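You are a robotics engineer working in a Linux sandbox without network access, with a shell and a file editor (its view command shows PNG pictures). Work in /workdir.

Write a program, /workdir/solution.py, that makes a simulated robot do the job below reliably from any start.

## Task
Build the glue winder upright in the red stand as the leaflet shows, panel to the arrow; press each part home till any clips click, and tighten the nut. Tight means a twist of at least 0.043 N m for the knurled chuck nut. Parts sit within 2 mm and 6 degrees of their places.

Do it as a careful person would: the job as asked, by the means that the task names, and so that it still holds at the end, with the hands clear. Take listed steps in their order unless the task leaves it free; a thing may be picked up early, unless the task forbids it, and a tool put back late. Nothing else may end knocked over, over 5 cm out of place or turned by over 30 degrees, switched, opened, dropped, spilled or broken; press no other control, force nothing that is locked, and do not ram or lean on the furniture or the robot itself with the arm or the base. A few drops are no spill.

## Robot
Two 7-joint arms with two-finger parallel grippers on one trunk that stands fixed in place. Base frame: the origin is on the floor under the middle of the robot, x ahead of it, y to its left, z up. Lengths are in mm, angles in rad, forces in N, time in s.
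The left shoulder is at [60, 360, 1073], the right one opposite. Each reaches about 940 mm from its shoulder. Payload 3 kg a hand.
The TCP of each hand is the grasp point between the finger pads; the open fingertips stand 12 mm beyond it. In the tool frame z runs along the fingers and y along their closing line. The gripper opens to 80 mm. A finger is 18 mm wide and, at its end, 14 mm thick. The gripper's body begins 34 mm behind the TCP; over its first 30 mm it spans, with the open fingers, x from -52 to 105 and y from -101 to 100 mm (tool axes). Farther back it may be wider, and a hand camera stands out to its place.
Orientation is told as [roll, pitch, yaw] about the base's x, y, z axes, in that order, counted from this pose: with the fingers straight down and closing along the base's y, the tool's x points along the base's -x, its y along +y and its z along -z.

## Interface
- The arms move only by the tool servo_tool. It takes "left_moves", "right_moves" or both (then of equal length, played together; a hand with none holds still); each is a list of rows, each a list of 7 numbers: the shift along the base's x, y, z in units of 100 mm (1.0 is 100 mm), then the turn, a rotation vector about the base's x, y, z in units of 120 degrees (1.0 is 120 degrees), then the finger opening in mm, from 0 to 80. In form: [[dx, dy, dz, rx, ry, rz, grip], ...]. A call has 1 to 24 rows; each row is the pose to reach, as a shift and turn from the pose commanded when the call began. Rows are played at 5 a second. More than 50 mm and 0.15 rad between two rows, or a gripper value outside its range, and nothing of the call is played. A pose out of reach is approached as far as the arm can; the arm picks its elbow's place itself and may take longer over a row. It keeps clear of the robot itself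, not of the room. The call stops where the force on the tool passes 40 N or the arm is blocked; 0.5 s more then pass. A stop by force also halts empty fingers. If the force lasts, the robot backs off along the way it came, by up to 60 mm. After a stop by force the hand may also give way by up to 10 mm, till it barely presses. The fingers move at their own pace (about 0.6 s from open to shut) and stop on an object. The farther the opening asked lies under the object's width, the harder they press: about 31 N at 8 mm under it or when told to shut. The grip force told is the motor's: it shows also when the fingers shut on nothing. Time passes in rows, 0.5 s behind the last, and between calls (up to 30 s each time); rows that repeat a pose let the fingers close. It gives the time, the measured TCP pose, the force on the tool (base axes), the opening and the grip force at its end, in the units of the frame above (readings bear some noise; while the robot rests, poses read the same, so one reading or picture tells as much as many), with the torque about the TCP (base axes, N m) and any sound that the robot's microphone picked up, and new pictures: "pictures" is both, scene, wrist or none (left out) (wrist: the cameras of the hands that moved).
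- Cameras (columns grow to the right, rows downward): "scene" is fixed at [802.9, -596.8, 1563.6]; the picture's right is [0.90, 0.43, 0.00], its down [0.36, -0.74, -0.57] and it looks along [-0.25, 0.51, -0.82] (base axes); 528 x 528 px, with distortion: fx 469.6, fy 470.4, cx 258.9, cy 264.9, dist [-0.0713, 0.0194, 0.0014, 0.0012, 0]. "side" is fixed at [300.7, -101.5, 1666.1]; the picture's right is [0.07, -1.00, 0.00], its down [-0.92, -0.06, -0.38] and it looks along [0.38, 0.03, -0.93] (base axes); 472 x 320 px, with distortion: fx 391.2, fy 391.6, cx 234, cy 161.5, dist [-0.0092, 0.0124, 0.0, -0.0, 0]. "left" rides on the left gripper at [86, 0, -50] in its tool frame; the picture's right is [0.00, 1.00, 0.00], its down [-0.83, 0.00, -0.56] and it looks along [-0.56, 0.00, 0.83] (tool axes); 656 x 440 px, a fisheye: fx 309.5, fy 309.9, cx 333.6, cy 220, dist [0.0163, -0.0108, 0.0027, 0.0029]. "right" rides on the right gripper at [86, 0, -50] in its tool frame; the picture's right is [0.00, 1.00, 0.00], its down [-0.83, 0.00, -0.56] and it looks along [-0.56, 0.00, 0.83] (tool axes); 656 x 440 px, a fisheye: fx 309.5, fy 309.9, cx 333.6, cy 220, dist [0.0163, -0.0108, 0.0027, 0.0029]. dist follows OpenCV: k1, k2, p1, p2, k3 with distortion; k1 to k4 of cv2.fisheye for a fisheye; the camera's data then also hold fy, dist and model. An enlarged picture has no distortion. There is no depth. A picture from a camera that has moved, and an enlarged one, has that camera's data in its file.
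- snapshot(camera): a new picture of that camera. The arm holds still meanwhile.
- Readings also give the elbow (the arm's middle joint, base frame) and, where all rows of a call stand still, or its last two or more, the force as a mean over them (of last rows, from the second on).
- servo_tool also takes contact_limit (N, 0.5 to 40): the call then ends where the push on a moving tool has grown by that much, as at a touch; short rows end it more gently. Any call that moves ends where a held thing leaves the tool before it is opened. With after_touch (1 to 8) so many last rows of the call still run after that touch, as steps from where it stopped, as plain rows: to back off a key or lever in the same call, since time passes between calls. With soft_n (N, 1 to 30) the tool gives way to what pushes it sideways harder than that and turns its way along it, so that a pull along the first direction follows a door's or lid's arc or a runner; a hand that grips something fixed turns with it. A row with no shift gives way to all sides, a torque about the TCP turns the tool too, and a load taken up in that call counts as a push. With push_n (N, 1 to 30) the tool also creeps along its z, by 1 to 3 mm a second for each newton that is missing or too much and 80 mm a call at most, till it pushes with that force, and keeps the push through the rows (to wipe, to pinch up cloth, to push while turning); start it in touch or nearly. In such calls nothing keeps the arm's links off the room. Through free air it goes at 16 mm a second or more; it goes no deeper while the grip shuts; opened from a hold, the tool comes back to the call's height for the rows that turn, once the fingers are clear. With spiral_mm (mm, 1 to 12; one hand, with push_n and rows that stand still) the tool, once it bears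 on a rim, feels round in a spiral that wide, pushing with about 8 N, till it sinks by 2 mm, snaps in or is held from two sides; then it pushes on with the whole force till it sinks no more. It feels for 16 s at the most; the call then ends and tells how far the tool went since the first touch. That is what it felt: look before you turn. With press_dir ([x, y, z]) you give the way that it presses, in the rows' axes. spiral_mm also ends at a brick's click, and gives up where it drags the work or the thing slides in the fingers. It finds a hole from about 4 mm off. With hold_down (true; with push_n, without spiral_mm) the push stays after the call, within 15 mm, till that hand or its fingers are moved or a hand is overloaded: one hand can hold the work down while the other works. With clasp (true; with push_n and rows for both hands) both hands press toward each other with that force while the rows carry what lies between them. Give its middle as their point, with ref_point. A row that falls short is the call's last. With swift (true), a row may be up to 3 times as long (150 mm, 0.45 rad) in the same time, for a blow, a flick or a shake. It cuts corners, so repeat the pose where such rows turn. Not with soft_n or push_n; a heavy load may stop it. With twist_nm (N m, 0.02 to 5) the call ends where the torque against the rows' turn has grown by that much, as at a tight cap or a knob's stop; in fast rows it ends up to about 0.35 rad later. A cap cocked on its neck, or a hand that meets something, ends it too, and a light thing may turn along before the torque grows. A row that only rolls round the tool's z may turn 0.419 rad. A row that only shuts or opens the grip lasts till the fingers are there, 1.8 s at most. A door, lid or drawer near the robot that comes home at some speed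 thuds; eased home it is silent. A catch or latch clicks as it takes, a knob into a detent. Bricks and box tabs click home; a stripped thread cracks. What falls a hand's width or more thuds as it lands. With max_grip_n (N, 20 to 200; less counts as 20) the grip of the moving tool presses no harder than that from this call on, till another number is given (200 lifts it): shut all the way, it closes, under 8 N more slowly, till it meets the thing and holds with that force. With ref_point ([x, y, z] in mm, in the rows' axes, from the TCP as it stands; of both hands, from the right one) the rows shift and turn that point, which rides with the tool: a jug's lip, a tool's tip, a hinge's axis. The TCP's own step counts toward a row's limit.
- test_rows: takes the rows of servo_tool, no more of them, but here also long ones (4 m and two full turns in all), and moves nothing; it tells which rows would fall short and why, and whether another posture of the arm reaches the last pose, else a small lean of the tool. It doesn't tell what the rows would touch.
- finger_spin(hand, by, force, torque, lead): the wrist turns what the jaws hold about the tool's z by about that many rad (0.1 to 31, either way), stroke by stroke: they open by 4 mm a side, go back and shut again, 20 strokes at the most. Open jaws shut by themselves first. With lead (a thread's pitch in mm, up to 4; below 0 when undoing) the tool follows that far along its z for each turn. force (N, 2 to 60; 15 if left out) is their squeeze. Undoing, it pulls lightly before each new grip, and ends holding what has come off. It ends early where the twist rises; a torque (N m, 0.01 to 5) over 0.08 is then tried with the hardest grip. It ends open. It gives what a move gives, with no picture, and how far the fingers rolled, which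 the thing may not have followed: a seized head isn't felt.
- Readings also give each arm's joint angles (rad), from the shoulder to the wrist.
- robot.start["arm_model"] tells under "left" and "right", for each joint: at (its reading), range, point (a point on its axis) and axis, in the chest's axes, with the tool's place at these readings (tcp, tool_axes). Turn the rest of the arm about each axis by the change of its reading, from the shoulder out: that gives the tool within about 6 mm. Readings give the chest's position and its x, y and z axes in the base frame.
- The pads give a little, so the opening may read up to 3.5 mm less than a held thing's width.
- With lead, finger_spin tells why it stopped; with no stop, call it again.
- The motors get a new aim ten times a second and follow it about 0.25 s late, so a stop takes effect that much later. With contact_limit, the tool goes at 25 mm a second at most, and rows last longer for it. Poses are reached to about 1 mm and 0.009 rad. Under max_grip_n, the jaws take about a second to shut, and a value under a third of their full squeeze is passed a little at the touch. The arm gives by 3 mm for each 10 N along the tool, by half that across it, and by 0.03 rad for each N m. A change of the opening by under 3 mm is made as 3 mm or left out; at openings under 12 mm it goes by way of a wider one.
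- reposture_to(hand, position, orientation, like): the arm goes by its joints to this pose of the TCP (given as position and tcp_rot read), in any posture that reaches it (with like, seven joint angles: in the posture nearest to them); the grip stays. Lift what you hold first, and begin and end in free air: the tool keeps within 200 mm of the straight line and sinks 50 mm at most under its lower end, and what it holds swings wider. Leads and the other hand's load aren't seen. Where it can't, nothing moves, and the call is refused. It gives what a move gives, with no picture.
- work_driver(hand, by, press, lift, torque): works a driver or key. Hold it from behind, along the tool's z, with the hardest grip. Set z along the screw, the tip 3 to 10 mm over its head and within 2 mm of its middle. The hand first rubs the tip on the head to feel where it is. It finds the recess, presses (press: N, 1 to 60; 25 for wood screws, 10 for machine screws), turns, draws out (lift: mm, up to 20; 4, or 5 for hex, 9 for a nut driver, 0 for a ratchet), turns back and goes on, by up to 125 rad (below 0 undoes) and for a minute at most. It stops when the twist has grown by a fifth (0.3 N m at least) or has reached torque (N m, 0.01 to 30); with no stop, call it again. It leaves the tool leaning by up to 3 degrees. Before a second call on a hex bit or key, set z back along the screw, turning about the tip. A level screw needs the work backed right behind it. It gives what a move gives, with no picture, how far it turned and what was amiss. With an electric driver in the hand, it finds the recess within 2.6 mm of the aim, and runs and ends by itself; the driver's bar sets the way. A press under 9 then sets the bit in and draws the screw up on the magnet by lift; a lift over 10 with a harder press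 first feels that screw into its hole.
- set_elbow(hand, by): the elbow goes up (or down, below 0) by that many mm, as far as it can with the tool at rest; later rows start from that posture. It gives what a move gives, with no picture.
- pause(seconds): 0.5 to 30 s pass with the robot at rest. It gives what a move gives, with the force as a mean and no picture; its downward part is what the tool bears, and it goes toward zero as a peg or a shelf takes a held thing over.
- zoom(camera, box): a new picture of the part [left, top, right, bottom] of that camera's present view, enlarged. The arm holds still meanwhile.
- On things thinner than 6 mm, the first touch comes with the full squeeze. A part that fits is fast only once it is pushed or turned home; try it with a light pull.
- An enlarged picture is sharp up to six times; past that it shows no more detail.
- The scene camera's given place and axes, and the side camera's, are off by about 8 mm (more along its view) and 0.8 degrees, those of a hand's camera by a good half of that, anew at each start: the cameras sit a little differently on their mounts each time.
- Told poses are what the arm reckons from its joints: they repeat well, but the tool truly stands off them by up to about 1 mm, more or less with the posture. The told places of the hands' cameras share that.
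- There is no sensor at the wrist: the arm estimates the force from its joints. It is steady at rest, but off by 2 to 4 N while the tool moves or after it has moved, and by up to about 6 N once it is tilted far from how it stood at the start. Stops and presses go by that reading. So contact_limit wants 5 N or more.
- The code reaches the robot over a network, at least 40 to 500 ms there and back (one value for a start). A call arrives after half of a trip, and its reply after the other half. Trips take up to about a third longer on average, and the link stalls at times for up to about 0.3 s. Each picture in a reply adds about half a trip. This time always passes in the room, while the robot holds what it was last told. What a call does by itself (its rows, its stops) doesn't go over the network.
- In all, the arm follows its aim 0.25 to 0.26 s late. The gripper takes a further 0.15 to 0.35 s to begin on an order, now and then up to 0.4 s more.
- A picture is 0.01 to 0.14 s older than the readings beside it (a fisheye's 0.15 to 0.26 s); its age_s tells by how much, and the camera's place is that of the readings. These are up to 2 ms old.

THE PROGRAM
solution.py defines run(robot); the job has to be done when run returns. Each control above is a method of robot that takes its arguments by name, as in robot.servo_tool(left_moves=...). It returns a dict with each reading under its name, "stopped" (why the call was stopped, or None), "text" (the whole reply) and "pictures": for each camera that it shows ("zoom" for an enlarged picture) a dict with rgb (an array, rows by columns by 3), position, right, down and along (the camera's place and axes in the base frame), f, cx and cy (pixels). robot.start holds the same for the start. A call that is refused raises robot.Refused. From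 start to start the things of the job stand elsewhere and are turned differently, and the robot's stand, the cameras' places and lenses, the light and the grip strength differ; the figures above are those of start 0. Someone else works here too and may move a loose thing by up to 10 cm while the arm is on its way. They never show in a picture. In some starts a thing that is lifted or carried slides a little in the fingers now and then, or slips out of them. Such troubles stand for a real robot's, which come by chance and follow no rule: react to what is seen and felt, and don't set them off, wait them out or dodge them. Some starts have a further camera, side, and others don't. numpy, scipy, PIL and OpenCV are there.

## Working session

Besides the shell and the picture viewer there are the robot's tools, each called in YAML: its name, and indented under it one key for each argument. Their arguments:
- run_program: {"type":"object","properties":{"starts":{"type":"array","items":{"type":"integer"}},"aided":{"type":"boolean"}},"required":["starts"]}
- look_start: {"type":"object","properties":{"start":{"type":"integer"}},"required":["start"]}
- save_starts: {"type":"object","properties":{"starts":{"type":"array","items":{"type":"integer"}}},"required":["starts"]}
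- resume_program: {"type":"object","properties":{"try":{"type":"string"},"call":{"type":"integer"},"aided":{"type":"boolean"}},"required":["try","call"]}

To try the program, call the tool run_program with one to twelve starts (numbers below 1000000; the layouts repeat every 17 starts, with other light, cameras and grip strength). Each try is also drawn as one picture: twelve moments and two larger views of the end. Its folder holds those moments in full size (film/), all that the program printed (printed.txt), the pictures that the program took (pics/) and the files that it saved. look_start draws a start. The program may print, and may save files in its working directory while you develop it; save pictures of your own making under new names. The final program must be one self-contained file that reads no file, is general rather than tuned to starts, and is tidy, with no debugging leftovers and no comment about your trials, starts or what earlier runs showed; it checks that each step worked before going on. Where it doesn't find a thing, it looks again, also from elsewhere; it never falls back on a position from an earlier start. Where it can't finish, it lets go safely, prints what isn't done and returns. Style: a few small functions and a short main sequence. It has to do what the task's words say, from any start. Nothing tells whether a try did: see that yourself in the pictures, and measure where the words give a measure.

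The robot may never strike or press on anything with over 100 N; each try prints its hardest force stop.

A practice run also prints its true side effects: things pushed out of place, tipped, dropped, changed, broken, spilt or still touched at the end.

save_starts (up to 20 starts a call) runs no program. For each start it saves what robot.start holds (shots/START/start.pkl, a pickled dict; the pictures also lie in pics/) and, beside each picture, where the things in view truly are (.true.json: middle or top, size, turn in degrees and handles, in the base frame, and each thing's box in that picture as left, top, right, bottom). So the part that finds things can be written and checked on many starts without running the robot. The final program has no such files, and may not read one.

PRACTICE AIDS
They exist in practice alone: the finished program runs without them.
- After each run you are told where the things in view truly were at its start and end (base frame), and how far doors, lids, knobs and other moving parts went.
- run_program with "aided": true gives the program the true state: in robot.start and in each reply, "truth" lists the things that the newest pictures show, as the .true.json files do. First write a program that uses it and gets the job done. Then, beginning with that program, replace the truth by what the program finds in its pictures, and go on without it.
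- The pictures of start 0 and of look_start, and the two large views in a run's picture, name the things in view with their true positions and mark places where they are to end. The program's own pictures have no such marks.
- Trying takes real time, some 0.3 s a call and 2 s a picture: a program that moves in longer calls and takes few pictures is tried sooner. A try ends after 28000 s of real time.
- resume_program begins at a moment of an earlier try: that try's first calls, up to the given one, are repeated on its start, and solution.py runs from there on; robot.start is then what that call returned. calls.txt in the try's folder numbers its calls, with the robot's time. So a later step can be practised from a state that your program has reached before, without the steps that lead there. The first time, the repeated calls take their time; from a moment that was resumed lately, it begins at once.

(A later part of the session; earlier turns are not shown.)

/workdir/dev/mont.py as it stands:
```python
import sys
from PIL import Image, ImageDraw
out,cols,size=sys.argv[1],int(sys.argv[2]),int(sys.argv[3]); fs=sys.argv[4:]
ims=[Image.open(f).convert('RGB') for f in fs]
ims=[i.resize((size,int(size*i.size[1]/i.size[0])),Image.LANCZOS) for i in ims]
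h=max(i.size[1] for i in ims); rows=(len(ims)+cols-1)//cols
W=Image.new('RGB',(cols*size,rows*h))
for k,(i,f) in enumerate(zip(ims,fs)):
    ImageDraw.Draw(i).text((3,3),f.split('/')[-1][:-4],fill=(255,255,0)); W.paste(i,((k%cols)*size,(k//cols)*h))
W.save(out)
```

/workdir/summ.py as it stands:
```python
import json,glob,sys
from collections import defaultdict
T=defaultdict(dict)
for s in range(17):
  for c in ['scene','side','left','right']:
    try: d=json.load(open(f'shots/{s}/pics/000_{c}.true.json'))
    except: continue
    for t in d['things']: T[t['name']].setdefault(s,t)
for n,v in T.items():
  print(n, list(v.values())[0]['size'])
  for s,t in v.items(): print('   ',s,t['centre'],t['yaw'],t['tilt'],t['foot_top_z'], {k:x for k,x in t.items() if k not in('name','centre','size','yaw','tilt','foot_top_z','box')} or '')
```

View /workdir/pics/m.png

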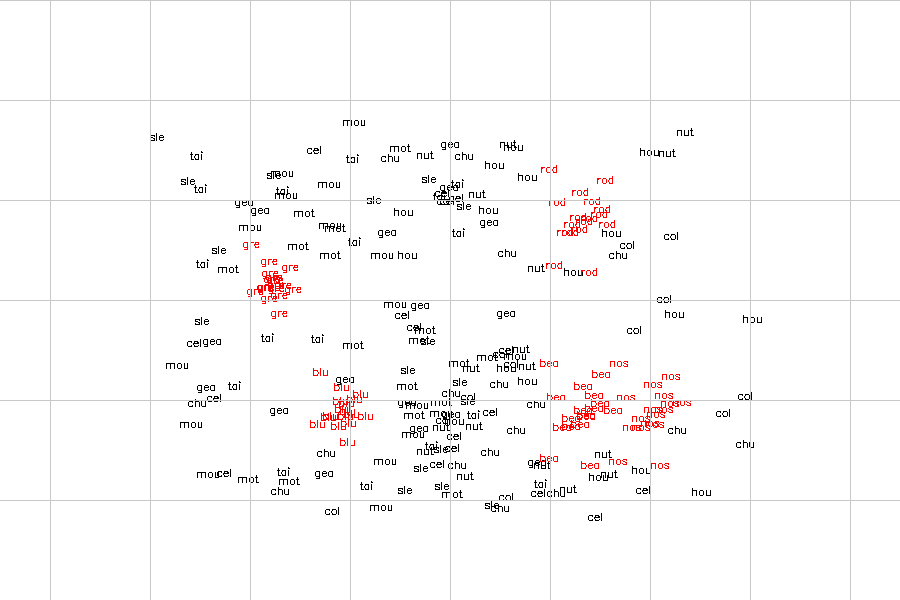

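```bash
cd /workdir && ls -la . src dev && cat src/a_head.py src/b_shape.py
```

```text
.:
total 44
drwxr-xr-x  8 agent agent 4096 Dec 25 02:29 .
drwxr-xr-x 22 root  root  4096 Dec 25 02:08 ..
drwxr-xr-x  2 agent agent 4096 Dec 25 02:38 dev
drwxr-xr-x  2 agent agent 4096 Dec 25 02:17 pics
drwxr-xr-x  9 agent agent 4096 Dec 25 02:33 runs
drwxr-xr-x 19 agent agent 4096 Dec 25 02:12 shots
-rw-r--r--  1 agent agent 6206 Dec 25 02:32 solution.py
drwxr-xr-x  2 agent agent 4096 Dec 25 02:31 src
drwxr-xr-x  3 agent agent 4096 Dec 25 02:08 start0
-rw-r--r--  1 agent agent  531 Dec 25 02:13 summ.py

dev:
total 909312
drwxr-xr-x 2 agent agent      4096 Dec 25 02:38 .
drwxr-xr-x 8 agent agent      4096 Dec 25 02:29 ..
-rw-r--r-- 1 agent agent  20662569 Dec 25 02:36 F.pkl
-rw-r--r-- 1 agent agent      2641 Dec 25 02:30 P0.pkl
-rw-r--r-- 1 agent agent      4348 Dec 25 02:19 base0.py
-rw-r--r-- 1 agent agent      1858 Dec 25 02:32 e1.py
-rw-r--r-- 1 agent agent 251792258 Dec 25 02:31 fit0.pkl
-rw-r--r-- 1 agent agent 251792292 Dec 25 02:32 fit1.pkl
-rw-r--r-- 1 agent agent 406739568 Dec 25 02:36 fit2.pkl
-rw-r--r-- 1 agent agent      6914 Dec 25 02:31 fitdims.py
-rw-r--r-- 1 agent agent      2170 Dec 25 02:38 lay.py
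-rw-r--r-- 1 agent agent     46549 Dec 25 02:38 layouts.pkl
-rwxr-xr-x 1 agent agent        44 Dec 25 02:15 mk.sh
-rw-r--r-- 1 agent agent       510 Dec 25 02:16 mont.py
-rw-r--r-- 1 agent agent      4888 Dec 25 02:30 specs.py
-rw-r--r-- 1 agent agent       766 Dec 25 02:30 tri.py
-rw-r--r-- 1 agent agent      1320 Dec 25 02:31 tri2.py
-rw-r--r-- 1 agent agent      1583 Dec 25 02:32 tri3.py
-rw-r--r-- 1 agent agent      2209 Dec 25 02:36 tri4.py
-rw-r--r-- 1 agent agent      1766 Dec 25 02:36 tri5.py
-rw-r--r-- 1 agent agent      1116 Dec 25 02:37 tri6.py
-rw-r--r-- 1 agent agent      2017 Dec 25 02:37 tri7.py

src:
total 20
drwxr-xr-x 2 agent agent 4096 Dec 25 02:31 .
drwxr-xr-x 8 agent agent 4096 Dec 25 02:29 ..
-rw-r--r-- 1 agent agent 1796 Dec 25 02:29 a_head.py
-rw-r--r-- 1 agent agent 4720 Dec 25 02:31 b_shape.py
"""Builds the glue winder in the red stand, part by part, as its leaflet shows.

Every part has a small 3D model. Its pose is found by fitting the model's edges to enlarged pictures of the
hand cameras. One hand carries a part, the other one looks on, and each step is checked before the next begins.
Lengths are in mm, forces in N, and poses are 4 x 4 matrices in the base frame.
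"""
import itertools
from dataclasses import dataclass, field

import cv2
import numpy as np
from scipy.spatial.transform import Rotation

X, Y, Z = np.eye(3)


class Trouble(Exception):
    """A step did not work."""


# ---------------------------------------------------------------- poses

def pose(at=(0, 0, 0), rot=np.eye(3)):
    matrix = np.eye(4)
    matrix[:3, :3], matrix[:3, 3] = rot, at
    return matrix


def shift(x=0.0, y=0.0, z=0.0):
    return pose((x, y, z))


def turn(axis, degrees):
    return pose(rot=Rotation.from_rotvec(np.radians(degrees) * np.asarray(axis, float)).as_matrix())


def nudge(step):
    """The pose for a shift and a rotation vector, six numbers in all."""
    return pose(step[:3], Rotation.from_rotvec(step[3:]).as_matrix())


def inverse(p):
    return pose(-p[:3, :3].T @ p[:3, 3], p[:3, :3].T)


def apply(p, points):
    return np.asarray(points, float) @ p[:3, :3].T + p[:3, 3]


def unit(v):
    v = np.asarray(v, float)
    return v / (np.linalg.norm(v, axis=-1, keepdims=True) + 1e-12)


def rotvec(a, b):
    """The rotation vector that turns pose a into pose b, in the base's axes."""
    return Rotation.from_matrix(b[:3, :3] @ a[:3, :3].T).as_rotvec()


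def angle(a, b):
    return np.degrees(np.linalg.norm(rotvec(a, b)))


def distance(a, b):
    return np.linalg.norm(a[:3, 3] - b[:3, 3])


def heading(v):
    return np.degrees(np.arctan2(v[1], v[0]))


# ---------------------------------------------------------------- shapes

def outline(z, a, b=None, r=None):
    """28 points round a rounded rectangle a x b at height z, or round a circle of diameter a."""
    b, r = (a, a / 2) if b is None else (b, r)
    arc = np.radians(np.arange(4)[:, None] * 90 + np.linspace(0, 90, 7)).ravel()
    corner = np.repeat([[1, 1], [-1, 1], [-1, -1], [1, -1]], 7, axis=0) * (a / 2 - r, b / 2 - r)
    return np.c_[corner + r * np.c_[np.cos(arc), np.sin(arc)], np.full(28, float(z))]


def solid(*profile, at=np.eye(4)):
    """A skin over outlines, listed from the bottom's middle outward and up; a word sets the colour from there on."""
    rings, colours, colour = [], [], None
    for item in profile:
        if isinstance(item, str):
            colour = item
        else:
            rings.append(apply(at, outline(*item) if isinstance(item, tuple) else item))
            colours.append(colour)
    return np.array(rings), colours[1:]


class Shape:
    """Triangles of some solids, and points on all edges that can show as a crease, a colour's border or an outline."""

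    def __init__(self, *solids, spacing=1.0):
        triangles, self.colours, edges = [], [], []
        for rings, colours in solids:
            ahead = np.roll(rings, -1, axis=1)
            normals = unit(np.cross(ahead[1:] - rings[:-1], rings[1:] - ahead[:-1]))
            for i, colour in enumerate(colours):
                for corners in ((rings[i], ahead[i], ahead[i + 1]), (rings[i], ahead[i + 1], rings[i + 1])):
                    band = np.stack(corners, axis=1)
                    band = band[np.linalg.norm(np.cross(band[:, 1] - band[:, 0], band[:, 2] - band[:, 0]), axis=1) > 1e-6]
                    triangles.append(band)
                    self.colours += [colour] * len(band)
                real = np.flatnonzero(np.linalg.norm(normals[i], axis=1) > 0.5)
                edges += [(rings[i, k], rings[i + 1, k], normals[i, j], normals[i, k], False)
                          for j, k in zip(np.roll(real, 1), real)]
            for i in range(len(rings)):
                below, above = max(i - 1, 0), min(i, len(colours) - 1)
                border = below == above or colours[below] != colours[above]
                edges += [(p, q, m, n, border) for p, q, m, n in zip(rings[i], ahead[i], normals[below], normals[above])]
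        self.triangles, self.colours = np.concatenate(triangles), np.array(self.colours)
        self.low, self.high = self.triangles.min(axis=(0, 1)), self.triangles.max(axis=(0, 1))
        self.middle, self.radius = (self.low + self.high) / 2, np.linalg.norm(self.high - self.low) / 2
        self._sample([e for e in edges if np.linalg.norm(e[1] - e[0]) > 1e-3], spacing)

    def _sample(self, edges, spacing):
        start, end, first, second, border = map(np.array, zip(*edges))
        length = np.linalg.norm(end - start, axis=1)
        count = np.ceil(length / spacing).astype(int)
        edge = np.repeat(np.arange(len(count)), count)
        share = (np.arange(len(edge)) - np.repeat(np.cumsum(count) - count, count) + 0.5) / count[edge]
        self.points = start[edge] + share[:, None] * (end - start)[edge]
        self.tangents, self.lengths = unit(end - start)[edge], (length / count)[edge]
        self.sides = np.stack([first[edge], second[edge]])
        self.marked = (border | (np.sum(first * second, axis=1) < 0.8))[edge]

    def first_hits(self, eye, rays):
        """How far along each ray from the eye the shape is met, in ray lengths, and on which triangle."""
        corners = self.triangles - eye
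        walls = np.cross(corners[:, [2, 0, 1]], corners[:, [1, 2, 0]])
        volume = np.sum(walls[:, 0] * corners[:, 0], axis=1)
        facing = np.flatnonzero(volume > 1e-6)
        if not len(facing):
            return np.full(len(rays), np.inf), np.zeros(len(rays), int)
        shares = [rays @ (walls[facing, k] / volume[facing, None]).T for k in range(3)]
        nearness = np.where((shares[0] >= 0) & (shares[1] >= 0) & (shares[2] >= 0), sum(shares), 0)
        return 1 / np.maximum(nearness.max(axis=1), 1e-9), facing[nearness.argmax(axis=1)]

    def edges_from(self, eye):
        """The numbers of the edge points that show from the eye, and which of them lie on an outline."""
        facing = np.sum(self.sides * (eye - self.points), axis=2) > 0
        rim = facing[0] != facing[1]
        chosen = np.flatnonzero(rim | (self.marked & facing[0]))
        chosen = chosen[~self.hides(eye, self.points[chosen])]
        return chosen, rim[chosen]

    def hides(self, eye, points):
        rays = points - eye
        return (1 - self.first_hits(eye, rays)[0]) * np.linalg.norm(rays, axis=1) > 0.25
```

```bash
cd /workdir && cat dev/base0.py dev/fitdims.py dev/specs.py dev/mk.sh
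```

```text
import numpy as np, cv2, pickle, os, json
from scipy.spatial.transform import Rotation as Rot
np.set_printoptions(precision=2, suppress=True, linewidth=160)
R0=np.diag([-1.,1,-1])
def rz(a): return Rot.from_euler('z',a,degrees=True).as_matrix()
def rx(a): return Rot.from_euler('x',a,degrees=True).as_matrix()
def ry(a): return Rot.from_euler('y',a,degrees=True).as_matrix()
def unit(v): v=np.asarray(v,float); return v/np.linalg.norm(v)
class Arm:
    def __init__(s,robot,side):
        s.r=robot; s.side=side; s.take(robot.start); s.p=s.mp.copy(); s.R=s.mR.copy(); s.g=min(80.,s.w)
    def take(s,o):
        s.o=o; s.mp=np.array(o[s.side+'_position'],float); s.mR=Rot.from_euler('xyz',o[s.side+'_tcp_rot']).as_matrix()@R0
        s.w=o[s.side+'_gripper_width']; s.f=np.array(o[s.side+'_contact_force']); s.q=np.array(o[s.side+'_joint angles'])
    def rows(s,p,R,g,step,rstep):
        d=p-s.p; rv=Rot.from_matrix(R@s.R.T).as_rotvec()
        n=max(1,int(np.ceil(max(np.linalg.norm(d)/step,np.linalg.norm(rv)/rstep))))
        return [[*(d*k/n/100),*(rv*k/n/(2*np.pi/3)),g] for k in range(1,n+1)]
    def move(s,p=None,R=None,g=None,step=40,rstep=0.14,hold=0,**kw):
        p=s.p if p is None else np.array(p,float); R=s.R if R is None else R; g=s.g if g is None else g
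        while True:
            rows=s.rows(p,R,g,step,rstep); last=len(rows)+hold<=24
            rows=rows+[rows[-1]]*hold if last else rows[:20]
            o=s.r.servo_tool(**{s.side+'_moves':[[float(x) for x in r] for r in rows]},**kw)
            s.take(o); s.g=g
            if o['stopped']:
                print('STOP',o['stopped']); s.p=s.mp.copy(); s.R=s.mR.copy(); return o
            s.p=s.p+np.array(rows[-1][:3])*100; s.R=Rot.from_rotvec(np.array(rows[-1][3:6])*2*np.pi/3).as_matrix()@s.R
            if last: return o
CAMP=np.array([86.,0,-50]); CAMR=np.array([[0,1,0],[-0.8275,0,-0.5615],[-0.5615,0,0.8275]]).T
def cam_pose_for(target,dist,az,el):
    """tool pose for camera looking at target along azimuth az, el degrees below horizontal"""
    along=rz(az)@np.array([np.cos(np.radians(el)),0,-np.sin(np.radians(el))]); right=rz(az)@np.array([0,1.,0])
    down=np.cross(along,right); Rc=np.c_[right,down,along]; R=Rc@CAMR.T; R=Rot.from_matrix(R).as_matrix()
    return np.array(target)-along*dist-R@CAMP,R
def project(c,P):
    P=np.atleast_2d(P)-c['position']; x,y,z=P@c['right'],P@c['down'],P@c['along']
    if c.get('model')=='fisheye':
        r=np.hypot(x,y)+1e-9; t=np.arctan2(r,z); k=c['dist']; td=t*(1+k[0]*t**2+k[1]*t**4+k[2]*t**6+k[3]*t**8)
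        return np.c_[c['cx']+c['f']*td*x/r,c['cy']+c['fy']*td*y/r]
    x,y=x/z,y/z
    if c.get('model')=='radial':
        k1,k2,p1,p2,k3=c['dist']; r2=x*x+y*y; m=1+k1*r2+k2*r2*r2+k3*r2**3
        x,y=x*m+2*p1*x*y+p2*(r2+2*x*x),y*m+p1*(r2+2*y*y)+2*p2*x*y
    return np.c_[c['cx']+c['f']*x,c['cy']+c.get('fy',c['f'])*y]
def truth(o): 
    t=o.get('truth'); t=t['things'] if isinstance(t,dict) else t
    return {x['name']:x for x in t}
class Kin:
    def __init__(s,start,side):
        m=start['arm_model'][side]; s.q0=np.array(m['at']); s.lim=np.array(m['range']); s.c=np.array(start['chest position'])
        s.pt=np.array(m['point'])+s.c; s.ax=np.array(m['axis']); s.ax/=np.linalg.norm(s.ax,axis=1)[:,None]
        s.tcp=np.array(m['tcp'])+s.c; s.R=np.array(m['tool_axes']).T
    def fk(s,q):
        Rs=Rot.from_rotvec(s.ax*(q-s.q0)[:,None]).as_matrix(); R=np.eye(3); t=np.zeros(3); P=[];A=[]
        for i in range(7):
            P.append(R@s.pt[i]+t); A.append(R@s.ax[i]); t=t+R@(s.pt[i]-Rs[i]@s.pt[i]); R=R@Rs[i]
        return R@s.tcp+t,R@s.R,np.array(P),np.array(A)
    def ik(s,p,R,q,n=60):
        q=np.array(q,float)
        for _ in range(n):
            pp,RR,P,A=s.fk(q); e=np.r_[(p-pp)/300,Rot.from_matrix(R@RR.T).as_rotvec()]
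            if np.abs(e).max()<1e-3: return q
            J=np.r_[np.cross(A,pp-P).T/300,A.T]; d=J.T@np.linalg.solve(J@J.T+1e-3*np.eye(6),e)
            q=np.clip(q+d*min(1,.4/np.abs(d).max()),s.lim[:,0]+.03,s.lim[:,1]-.03)
        return None
def zoom_at(robot,side,cam,P,radius):
    u=project(cam,P)[0]; h=max(20,cam['f']*radius/np.linalg.norm(np.array(P)-cam['position']))
    H,W=cam['rgb'].shape[:2]; box=[max(0,u[0]-h),max(0,u[1]-h),min(W,u[0]+h),min(H,u[1]+h)]
    return robot.zoom(camera=side,box=[int(round(x)) for x in box])['pictures']['zoom']
# offline: joint fit of dimensions, poses and camera mounts
import pickle, sys, time
exec(open('/workdir/src/a_head.py').read()); exec(open('/workdir/src/b_shape.py').read())
np.set_printoptions(precision=3,suppress=True,linewidth=170)
def camT(z):
    R=np.c_[z['right'],z['down'],z['along']]; u,_,v=np.linalg.svd(R); return pose(z['position'],u@v)
def feat(rgb):
    im=np.log(rgb.astype(np.float32)+25)
    return cv2.GaussianBlur(im,(0,0),1.0)
def proj(z,T,P):
    q=apply(inverse(T),P); return q[:,:2]/q[:,2:]*z['f']+(z['cx'],z['cy'])
def peaks(im,u,n,R,step=1.0,K=4):
    t=np.arange(-R-1,R+2)*step; tg=np.c_[-n[:,1],n[:,0]]; pr=0
    for s in (-2,0,2):
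        m=(u[:,None]+t[None,:,None]*n[:,None]+s*step*tg[:,None]).astype(np.float32)
        pr=pr+cv2.remap(im,m[...,0],m[...,1],cv2.INTER_LINEAR,borderMode=cv2.BORDER_REPLICATE)/3
    g=np.linalg.norm(pr[:,2:]-pr[:,:-2],axis=2)
    a,b,c=g[:,:-2],g[:,1:-1],g[:,2:]
    pk=np.where((b>=a)&(b>c),b,0); off=t[2:-2]+step*np.clip(0.5*(a-c)/np.minimum(a-2*b+c,-1e-9),-.5,.5)
    idx=np.argsort(-pk,axis=1)[:,:K]
    return np.take_along_axis(off,idx,1),np.take_along_axis(pk,idx,1)
def draw(z,T,sh,P,scale=1,img=None,col=(255,0,255)):
    im=z['rgb'].copy() if img is None else img
    if scale!=1 and img is None: im=cv2.resize(im,None,fx=scale,fy=scale,interpolation=cv2.INTER_CUBIC)
    ids,rim=sh.edges_from(apply(inverse(P),T[:3,3])); u=(proj(z,T,apply(P,sh.points[ids]))+.5)*scale-.5
    for p,r in zip(u,rim): cv2.circle(im,(int(p[0]*16),int(p[1]*16)),16,col if r else (255,255,0),-1,cv2.LINE_AA,4)
    return im
def sheet(ims,out,cols=3,size=560):
    ims=[cv2.resize(i,(size,size),interpolation=cv2.INTER_AREA) for i in ims]
    while len(ims)%cols: ims.append(np.zeros_like(ims[0]))
    cv2.imwrite(out,np.vstack([np.hstack(ims[i:i+cols]) for i in range(0,len(ims),cols)])[...,::-1])
class DShape(Shape):
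    def _sample(s,edges,spacing):
        s.E=np.array([[e[0],e[1]] for e in edges]); Shape._sample(s,edges,spacing)
        count=np.ceil(np.linalg.norm(s.E[:,1]-s.E[:,0],axis=1)/spacing).astype(int); s.edge=np.repeat(np.arange(len(count)),count)
        s.share=((np.arange(len(s.edge))-np.repeat(np.cumsum(count)-count,count)+.5)/count[s.edge])[:,None]
def dimjac(fn,p,keys,sh):
    J=[]
    for k in keys:
        q=dict(p); q[k]+=1e-4; o=DShape(*fn(q),spacing=100)
        if o.E.shape!=sh.E.shape: J.append(np.zeros_like(sh.points)); continue
        d=(o.E-sh.E)[sh.edge]/1e-4; J.append(d[:,0]*(1-sh.share)+d[:,1]*sh.share)
    return np.array(J).reshape(len(keys),len(sh.points),3)
def normals2d(z,T,P,sh,ids):
    W=apply(P,sh.points[ids]); u=proj(z,T,W); t=proj(z,T,W+0.01*sh.tangents[ids]@P[:3,:3].T)-u
    return W,u,unit(np.c_[t[:,1],-t[:,0]]),np.linalg.norm(t,axis=1)
def best_shift(z,im,T,P,sh,R=80,ids=None):
    if ids is None: ids,rim=sh.edges_from(apply(inverse(P),T[:3,3]))
    W,u,n,l=normals2d(z,T,P,sh,ids); s=cv2.resize(im,None,fx=.5,fy=.5,interpolation=cv2.INTER_AREA); s=cv2.GaussianBlur(s,(0,0),1.2)
    gx,gy=cv2.Sobel(s,-1,1,0)/8,cv2.Sobel(s,-1,0,1)/8; r=R//2; acc=np.zeros((2*r+1,2*r+1))
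    b=(np.round(np.arctan2(n[:,1],n[:,0])/np.pi*12)%12).astype(int); pad=r+200
    for k in range(12):
        a=k*np.pi/12; g=np.linalg.norm(gx*np.cos(a)+gy*np.sin(a),axis=2)-np.linalg.norm(-gx*np.sin(a)+gy*np.cos(a),axis=2); g=np.pad(np.maximum(g,0)/(np.abs(g)+.03),pad)
        for (x,y),w in zip((u[b==k]/2).astype(int)+pad,(l*sh.lengths[ids])[b==k]):
            if r<=x<g.shape[1]-r and r<=y<g.shape[0]-r: acc+=w*g[y-r:y+r+1,x-r:x+r+1]
    y,x=np.unravel_index(acc.argmax(),acc.shape); d=np.linalg.norm(W.mean(0)-T[:3,3])
    return -np.array([x-r,y-r,0])*2*((W.mean(0)-T[:3,3])@T[:3,2])/z['f']
def bundle(views,P,dims,fns,delta,sched,free=None,vprior=.3,dprior=1.0,fixpose=(),spacing=.6,verbose=True,rprior=3e-4):
    """views: dicts with n (object), cam (key of delta), z, T, im, s (6: own offset)"""
    d0={n:dict(d) for n,d in dims.items()}
    for sig in sched:
        col={};N=0
        def add(k,m):
            nonlocal N; col[k]=slice(N,N+m); N+=m
        keys={n:[k for k in dims[n] if free is None or k in free.get(n,'')] for n in dims}
        for k in delta: add(('c',k),6)
        for n in P: add(('p',n),6)
        for n in dims: add(('d',n),len(keys[n]))
        for i in range(len(views)): add(('v',i),6)
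        H=np.zeros((N,N)); g=np.zeros(N); S={n:DShape(*fns[n](dims[n]),spacing=spacing) for n in dims}; DJ={n:dimjac(fns[n],dims[n],keys[n],S[n]) for n in dims}
        for i,v in enumerate(views):
            n=v['n']; m=v.get('m',n); sh=S[m]; z=v['z']; T=v['T']@delta[v['cam']]@nudge(v['s']); v['Tn']=T; Pn=P[n]
            eye=apply(inverse(Pn),T[:3,3]); ids,rim=sh.edges_from(eye)
            if 'hide' in v: k=~v['hide'](T[:3,3],apply(Pn,sh.points[ids])); ids,rim=ids[k],rim[k]
            W,u,nn,l=normals2d(z,T,Pn,sh,ids); ok=(u.min(1)>4)&(u.max(1)<z['rgb'].shape[0]-4); ids,rim,W,u,nn,l=[a[ok] for a in (ids,rim,W,u,nn,l)]
            q=apply(inverse(T),W); ppm=z['f']/q[:,2].mean(); sp=max(sig*ppm,.6)
            off,st=peaks(v['im'],u,nn,int(3*sp)+2); sc=st/(st+.08)*(st>.02)*np.exp(-.5*(off/sp)**2); k=sc.argmax(1); r=np.take_along_axis(off,k[:,None],1)[:,0]/ppm; w=sc.max(1)
            v['score']=np.sum(w*sh.lengths[ids])/np.sum(sh.lengths[ids]); w=w*sh.lengths[ids]*np.where(rim,1,.5)/.15**2
            G=np.c_[nn,-np.sum(nn*q[:,:2],1)/q[:,2]]*(z['f']/q[:,2]/ppm)[:,None]; Jc=-np.c_[G,np.cross(q,G)]
            Gl=G@(T[:3,:3].T@Pn[:3,:3]); Jp=np.c_[Gl,np.cross(sh.points[ids]-sh.middle,Gl)]; Jd=np.einsum('knj,nj->nk',DJ[m][:,ids],Gl)
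            idx=np.r_[col['c',v['cam']],col['p',n],col['d',m],col['v',i]]; J=np.c_[Jc,Jp,Jd,Jc]
            H[np.ix_(idx,idx)]+=J.T@(J*w[:,None]); g[idx]+=J.T@(w*r)
            pw=np.r_[[1/v.get('prior',vprior)**2]*3,[1/rprior**2]*3]; c=np.r_[col['v',i]]; H[c,c]+=pw; g[c]-=pw*v['s']
        for k in delta: c=np.r_[col['c',k]]; H[c,c]+=np.r_[[1/25]*3,[1e4]*3] if k not in fixpose else 1e12
        for n in P: c=np.r_[col['p',n]]; H[c,c]+=np.r_[[.1]*3,[400]*3] if n not in fixpose else 1e12
        for n in dims:
            c=np.r_[col['d',n]]; H[c,c]+=1/dprior**2+3; g[c]-=np.array([dims[n][k]-d0[n][k] for k in keys[n]])/dprior**2
        x=np.linalg.solve(H,g)
        for k in delta: delta[k]=delta[k]@nudge(x[col['c',k]])
        for n in P:
            mid=S[[v.get('m',v['n']) for v in views if v['n']==n][0]].middle; P[n]=P[n]@pose(mid)@nudge(x[col['p',n]])@pose(-mid)
        for n in dims:
            for k,dx in zip(keys[n],x[col['d',n]]): dims[n][k]+=dx
        for i,v in enumerate(views): v['s']=v['s']+x[col['v',i]]; v['Tn']=v['T']@delta[v['cam']]@nudge(v['s'])
        if verbose: print(sig,'score %.3f'%np.mean([v['score'] for v in views]),'view shift rms',np.sqrt(np.mean([v['s']**2 for v in views],0)))
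def showdims(dims):
    for n,d in dims.items(): print(n,'dict('+', '.join(f'{k}={v:.2f}' for k,v in d.items())+')')
def stand(p):
    return [solid('red',(0,p['a'],p['b'],p['r']),(p['h']-p['c'],p['a'],p['b'],p['r']),(p['h'],p['a']-2*p['c'],p['b']-2*p['c'],p['r']-p['c']),(p['h'],p['ra'],p['rb'],p['rr']),(p['H'],p['ra'],p['rb'],p['rr']),(p['H'],p['ia'],p['ib'],p['ir']),(p['f'],p['ia'],p['ib'],p['ir']),(p['f'],0))]
def tail(p):
    return [solid('black',(0,0),(0,p['a'],p['b'],p['r']),(p['h']-p['c'],p['a'],p['b'],p['r']),(p['h'],p['a']-2*p['c'],p['b']-2*p['c'],p['r']-p['c']),(p['h'],p['sa'],p['sb'],p['sr']),(p['H']-p['c2'],p['sa'],p['sb'],p['sr']),(p['H'],p['sa']-2*p['c2'],p['sb']-2*p['c2'],p['sr']-p['c2']),(p['H'],p['ia'],p['ib'],p['ir']),(p['f'],p['ia'],p['ib'],p['ir']),(p['f'],0))]
def blue(p):
    return [solid('blue',(0,0),(0,p['a'],p['b'],p['r']),(p['h'],p['a'],p['b'],p['r']),(p['h'],p['d']),'steel',(p['h']+.7,p['d']*.6),(p['h']+.9,0))]
def hole(x,y,d,z0,z1): return solid('dark',(z1,d),(z0,d),at=shift(x,y))
def green(p):
    return [solid('green',(0,0),(0,p['a'],p['b'],p['r']),(p['h'],p['a'],p['b'],p['r']),(p['h'],p['ca'],p['ca'],0),'black',(p['H'],p['ca'],p['ca'],0),(p['H'],0)),hole(p['x'],p['y'],p['d'],0,p['h']),hole(-p['x'],-p['y'],p['d'],0,p['h'])]
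def mount(p):
    return [solid('orange',(0,0),(0,p['a'],p['b'],p['r']),(p['h'],p['a'],p['b'],p['r']),(p['h'],p['ia'],p['ib'],p['ir']),(p['f'],p['ia'],p['ib'],p['ir']),(p['f'],0)),hole(p['x'],p['y'],p['d'],0,p['h']),hole(-p['x'],-p['y'],p['d'],0,p['h'])]
def sleeve(p):
    pin=lambda s: solid('white',(p['h'],p['pd']),(p['H']-p['t'],p['pd']),(p['H'],p['td']),(p['H'],0),at=shift(s*p['x'],s*p['y']))
    return [solid('white',(0,p['d']),(0,p['a'],p['b'],p['r']),(p['h'],p['a'],p['b'],p['r']),(p['h'],p['d']),(0,p['d'])),pin(1),pin(-1)]
def cell(p):
    return [solid('green',(0,0),(0,p['d']),(p['g'],p['d']),'red',(p['h'],p['d']),(p['h'],p['n']),'steel',(p['H'],p['n']),(p['H'],0))]
def motor(p):
    return [solid('black',(0,0),(0,p['a'],p['b'],p['r']),(p['k'],p['a'],p['b'],p['r']),'steel',(p['h']-p['c'],p['a'],p['b'],p['r']),(p['h'],p['a']-2*p['c'],p['b']-2*p['c'],p['r']-p['c']),(p['h'],p['d']),'gold',(p['H'],p['d']),(p['H'],0))]
def gearbox(p):
    return [solid('gold',(0,0),(0,p['a'],p['b'],p['r']),(p['h'],p['a'],p['b'],p['r']),(p['h'],p['d']),'steel',(p['H']-p['t'],p['d']),(p['H'],p['td']),(p['H'],0))]
def bearing(p):
    return [solid('steel',(0,p['i']),(0,p['d']),(p['h']-p['c'],p['d']),(p['h'],p['d']-2*p['c']),(p['h'],p['o']),'blue',(p['h'],p['m']),'steel',(p['h'],p['i']),(0,p['i']))]
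def housing(p):
    return [solid('grey',(0,p['ia'],p['ib'],p['ir']),(0,p['a'],p['b'],p['r']),(p['h'],p['a'],p['b'],p['r']),(p['h'],p['ia'],p['ib'],p['ir']),(0,p['ia'],p['ib'],p['ir']))]
def nose(p):
    return [solid('black',(0,0),(0,p['sa'],p['sb'],p['sr']),(p['h'],p['sa'],p['sb'],p['sr']),(p['h'],p['a'],p['b'],p['r']),(p['H']-p['c'],p['a'],p['b'],p['r']),(p['H'],p['a']-2*p['c'],p['b']-2*p['c'],p['r']-p['c']),(p['H'],p['w']),'steel',(p['H'],p['i']),'black',(0,p['i']))]
def chuck(p):
    return [solid('gold',(0,p['i']),(0,p['d']),(p['h'],p['d']),(p['h'],p['t']),(p['H'],p['t']),(p['H'],p['j']),(0,p['i']))]
def collet(p):
    return [solid('steel',(0,0),(0,p['d']),(p['h'],p['d']),'copper',(p['h'],p['D']),(p['H'],p['D']),(p['H'],p['i']),(p['h'],p['i']))]
def rod(p):
    return [solid('steel',(0,0),(0,p['d']),(p['H']-p['t'],p['d']),(p['H'],p['td']),(p['H'],0))]
def nut(p):
    return [solid('blue',(0,p['j']),(0,p['d']),(p['H'],p['D']),(p['H'],p['c']),(p['H']-p['e'],p['i']),(0,p['i']))]
SPEC={
'stand':(stand,dict(a=70,b=70,r=5,h=13,c=.6,ra=44,rb=38,rr=9,H=18,ia=33,ib=27,ir=4,f=12)),
'tail':(tail,dict(a=32,b=26,r=4,h=6,c=.8,sa=28.6,sb=22.6,sr=2.5,c2=.5,H=14,ia=25.6,ib=19.6,ir=1.5,f=6)),
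'blue':(blue,dict(a=25,b=19,r=.8,h=2.4,d=8)),
'green':(green,dict(a=27,b=19,r=.8,h=2.4,ca=8,H=3,x=10.5,y=-3,d=3)),
'mount':(mount,dict(a=27,b=19,r=1.2,h=14,ia=15.6,ib=12.6,ir=1,f=2,x=10.5,y=-3,d=3)),
'sleeve':(sleeve,dict(a=25,b=19,r=1,h=26,d=16.6,pd=2.4,H=42,t=2,td=.8,x=10.5,y=-3)),
'cell':(cell,dict(d=16,g=28,h=33,n=6,H=34)),
'motor':(motor,dict(a=15,b=12,r=3,k=2.5,h=20.5,c=.5,d=4,H=23)),
'gearbox':(gearbox,dict(a=19,b=15,r=3,h=17,d=3,H=43,t=1,td=1.5)),
'bearing':(bearing,dict(d=13,h=5,c=.3,o=10,m=6.5,i=4.4)),
'housing':(housing,dict(a=32,b=26,r=4,h=90,ia=29,ib=23,ir=2.5)),
'nose':(nose,dict(a=32,b=26,r=4,h=6,H=11,c=.8,sa=28.6,sb=22.6,sr=2.5,w=9,i=4)),
'chuck':(chuck,dict(d=13,h=11,t=9,H=19,i=4.5,j=5)),
'collet':(collet,dict(d=4.5,h=9.5,D=6,H=13,i=3)),
'rod':(rod,dict(d=2.2,H=94,t=3,td=1.2)),
'nut':(nut,dict(d=16,D=16,H=16,c=5.5,e=1.2,i=3,j=9)),
}
LONG={'tail piece':'tail','blue contact board':'blue','round cell':'cell','green control board':'green','drive motor':'motor','gearbox':'gearbox','ball bearing':'bearing','winding rod':'rod','cell sleeve':'sleeve','motor mount':'mount','tool housing':'housing','nose piece':'nose','chuck body':'chuck','knurled chuck nut':'nut','collet':'collet','stand':'stand'}
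#!/bin/bash
cat "$@" > /workdir/solution.py
```

View /workdir/start0/pics/000_scene.png

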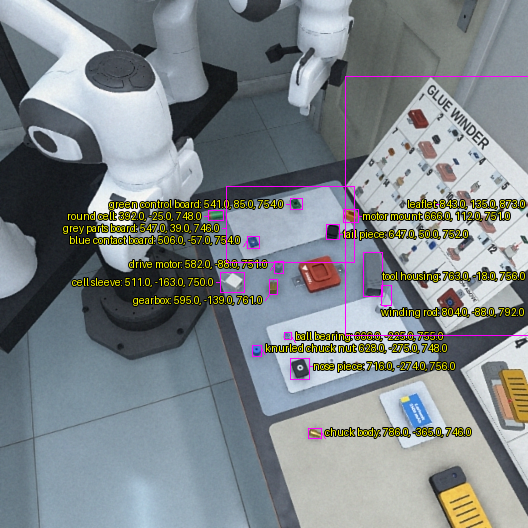

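```bash
cd /workdir && ls runs runs/005_start0 && rm -f dev/fit0.pkl dev/fit1.pkl && python3 dev/mont.py /tmp/m.png 4 400 $(ls runs/005_start0/panel*.png | sort -V) && cat dev/e1.py && python3 summ.py | head -60
```

```text
runs:
002_start1
003_start2
004_start0
005_start0
006_start0
007_start0
008_start0

runs/005_start0:
calls.txt
film
film.png
panel01.png
panel02.png
panel03.png
panel04.png
panel05.png
panel06.png
panel07.png
panel08.png
panel09.png
panel10.png
panel11.png
panel12.png
panel13.png
panel14.png
panel15.png
panel16.png
panel17.png
panel18.png
pics
printed.txt
solution.py
def run(robot):
    A={k:Arm(robot,k) for k in('left','right')}; K={k:Kin(robot.start,k) for k in A}
    home={'left':np.array([400,400,1000.]),'right':np.array([400,-450,1000.])}
    for k in A: A[k].move(home[k],R0)
    out=[]; fing=[]
    S=[664.7,-62.3,752]
    jobs={'left':[('stand',S,52,190,az,el) for az,el in ((-60,56),(-60,85),(-10,35),(0,60),(30,88),(50,40),(60,62),(100,60),(-100,65))]+[('motor mount',[666,112,751],22,170,az,el) for az,el in((-30,50),(40,60),(90,45),(20,85))]+[('tool housing',[763,-18,756],55,220,az,el) for az,el in((-50,50),(10,75))],
          'right':[('stand',S,52,190,az,el) for az,el in ((-60,56),(-50,85),(-10,35),(0,60),(30,88),(50,40),(60,62),(100,60),(130,50))]+[('collet',[803,-217,751],12,150,az,el) for az,el in((-30,50),(20,35),(70,55),(20,75))]+[('tool housing',[763,-18,756],55,220,az,el) for az,el in((90,45),(40,45))]+[('peg',[771,-220,748],25,170,0,50)]}
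    for side in A:
      a=A[side]
      for n,c,rad,d,az,el in jobs[side]:
            p,R=cam_pose_for(c,d,az,el)
            if K[side].ik(p,R,a.q) is None: print('no reach',n,az,el); continue
            if n!='stand': a.move([*a.p[:2],900]); a.move([*p[:2],900],R)
            o=a.move(p,R,hold=2,g=80)
            cam=dict(robot.start['pictures'][side]); Rc=a.mR@CAMR; cam.update(position=a.mp+a.mR@CAMP,right=Rc[:,0],down=Rc[:,1],along=Rc[:,2])
            z=zoom_at(robot,side,cam,c,rad)
            out.append((n,side,az,z,a.mp,a.mR))
            if n=='stand' and el in(35,88):
                for g,boxes in ((80,[[130,250,290,410],[380,250,540,410]]),(12,[[255,250,415,410]])):
                    a.move(g=g,hold=4)
                    for b in boxes: fing.append((side,a.w,robot.zoom(camera=side,box=b)['pictures']['zoom'],a.mp,a.mR))
      a.move([*a.p[:2],950]); a.move(home[side],R0)
    pickle.dump((out,fing),open('views.pkl','wb'))
tail piece [32.0, 26.0, 14.0]
    0 [647.0, 50.0, 752.0] -79.0 0 [745.0, 759.0] 
    1 [670.0, 6.0, 747.0] 102.0 0 [740.0, 754.0] 
    2 [637.0, -8.0, 749.0] -12.0 8 [740.0, 758.0] 
    3 [623.0, 192.0, 747.0] 74.0 0 [740.0, 754.0] 
    4 [394.0, 8.0, 747.0] 162.0 0 [740.0, 754.0] 
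    5 [487.0, 325.0, 747.0] -68.0 0 [740.0, 754.0] 
    6 [722.0, 161.0, 747.0] -152.0 0 [740.0, 754.0] 
    7 [578.0, 209.0, 747.0] -107.0 0 [740.0, 754.0] 
    8 [385.0, 26.0, 752.0] -16.0 0 [745.0, 759.0] 
    9 [534.0, 313.0, 747.0] -28.0 0 [740.0, 754.0] 
    10 [509.0, -210.0, 747.0] 49.0 0 [740.0, 754.0] 
    11 [457.0, 168.0, 752.0] 136.0 0 [745.0, 759.0] 
    12 [482.0, 87.0, 747.0] 155.0 0 [740.0, 754.0] 
    13 [515.0, 85.0, 752.0] -93.0 0 [745.0, 759.0] 
    14 [643.0, -163.0, 752.0] -167.0 0 [745.0, 759.0] 
    15 [547.0, -281.0, 747.0] -174.0 0 [740.0, 754.0] 
    16 [457.0, -382.0, 747.0] 154.0 0 [740.0, 754.0] 
blue contact board [25.0, 19.0, 3.0]
    0 [506.0, -57.0, 754.0] -43.0 0 [753.0, 756.0] 
    1 [433.0, -62.0, 754.0] -45.0 0 [753.0, 756.0] 
    2 [410.0, -75.0, 754.0] -46.0 0 [753.0, 756.0] 
    3 [433.0, 9.0, 754.0] -45.0 0 [753.0, 756.0] 
    4 [503.0, 9.0, 754.0] -45.0 0 [753.0, 756.0] 
    5 [468.0, 115.0, 754.0] -45.0 0 [753.0, 756.0] 
    6 [503.0, 79.0, 754.0] -45.0 0 [753.0, 756.0] 
    7 [531.0, -56.0, 754.0] -43.0 0 [753.0, 756.0] 
    8 [433.0, -62.0, 754.0] -45.0 0 [753.0, 756.0] 
    9 [480.0, 46.0, 754.0] -42.0 0 [753.0, 756.0] 
    10 [472.0, -131.0, 754.0] -44.0 0 [753.0, 756.0] 
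    11 [468.0, 44.0, 754.0] -45.0 0 [753.0, 756.0] 
    12 [569.0, 103.0, 754.0] -82.0 0 [753.0, 756.0] 
    13 [491.0, 19.0, 754.0] -42.0 0 [753.0, 756.0] 
    14 [462.0, -200.0, 754.0] -90.0 0 [753.0, 756.0] 
    15 [433.0, -79.0, 754.0] -53.0 0 [753.0, 756.0] 
    16 [462.0, -250.0, 754.0] -90.0 0 [753.0, 756.0] 
round cell [16.0, 16.0, 34.0]
    0 [392.0, -25.0, 748.0] -52.0 90 [738.0, 758.0] 
    1 [594.0, 132.0, 757.0] 142.0 0 [740.0, 774.0] 
    2 [348.0, 51.0, 757.0] -119.0 0 [740.0, 774.0] 
    3 [594.0, -247.0, 757.0] 26.0 0 [740.0, 774.0] 
    4 [539.0, -87.0, 757.0] 138.0 0 [740.0, 774.0] 
    5 [704.0, 197.0, 757.0] -123.0 0 [740.0, 774.0] 
    6 [446.0, 236.0, 757.0] -7.0 0 [740.0, 774.0] 
    7 [694.0, -116.0, 757.0] -150.0 0 [740.0, 774.0] 
    8 [668.0, 23.0, 757.0] 84.0 0 [740.0, 774.0] 
    9 [574.0, 56.0, 757.0] 145.0 0 [740.0, 774.0] 
    10 [574.0, -225.0, 757.0] 92.0 0 [740.0, 774.0] 
    11 [533.0, -134.0, 757.0] 113.0 0 [740.0, 774.0] 
    12 [459.0, -142.0, 757.0] 22.0 0 [740.0, 774.0] 
    13 [515.0, -88.0, 757.0] 63.0 0 [740.0, 774.0] 
    14 [386.0, -332.0, 757.0] 103.0 0 [740.0, 774.0] 
    15 [691.0, -20.0, 757.0] 144.0 0 [740.0, 774.0] 
    16 [545.0, -321.0, 757.0] -130.0 0 [740.0, 774.0] 
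green control board [27.0, 19.0, 3.0]
    0 [541.0, 85.0, 754.0] -43.0 0 [753.0, 756.0] 
    1 [474.0, 78.0, 754.0] -45.0 0 [753.0, 756.0] 
    2 [453.0, 65.0, 754.0] -46.0 0 [753.0, 756.0] 
    3 [474.0, 149.0, 754.0] -45.0 0 [753.0, 756.0] 
    4 [544.0, 149.0, 754.0] -45.0 0 [753.0, 756.0] 
```

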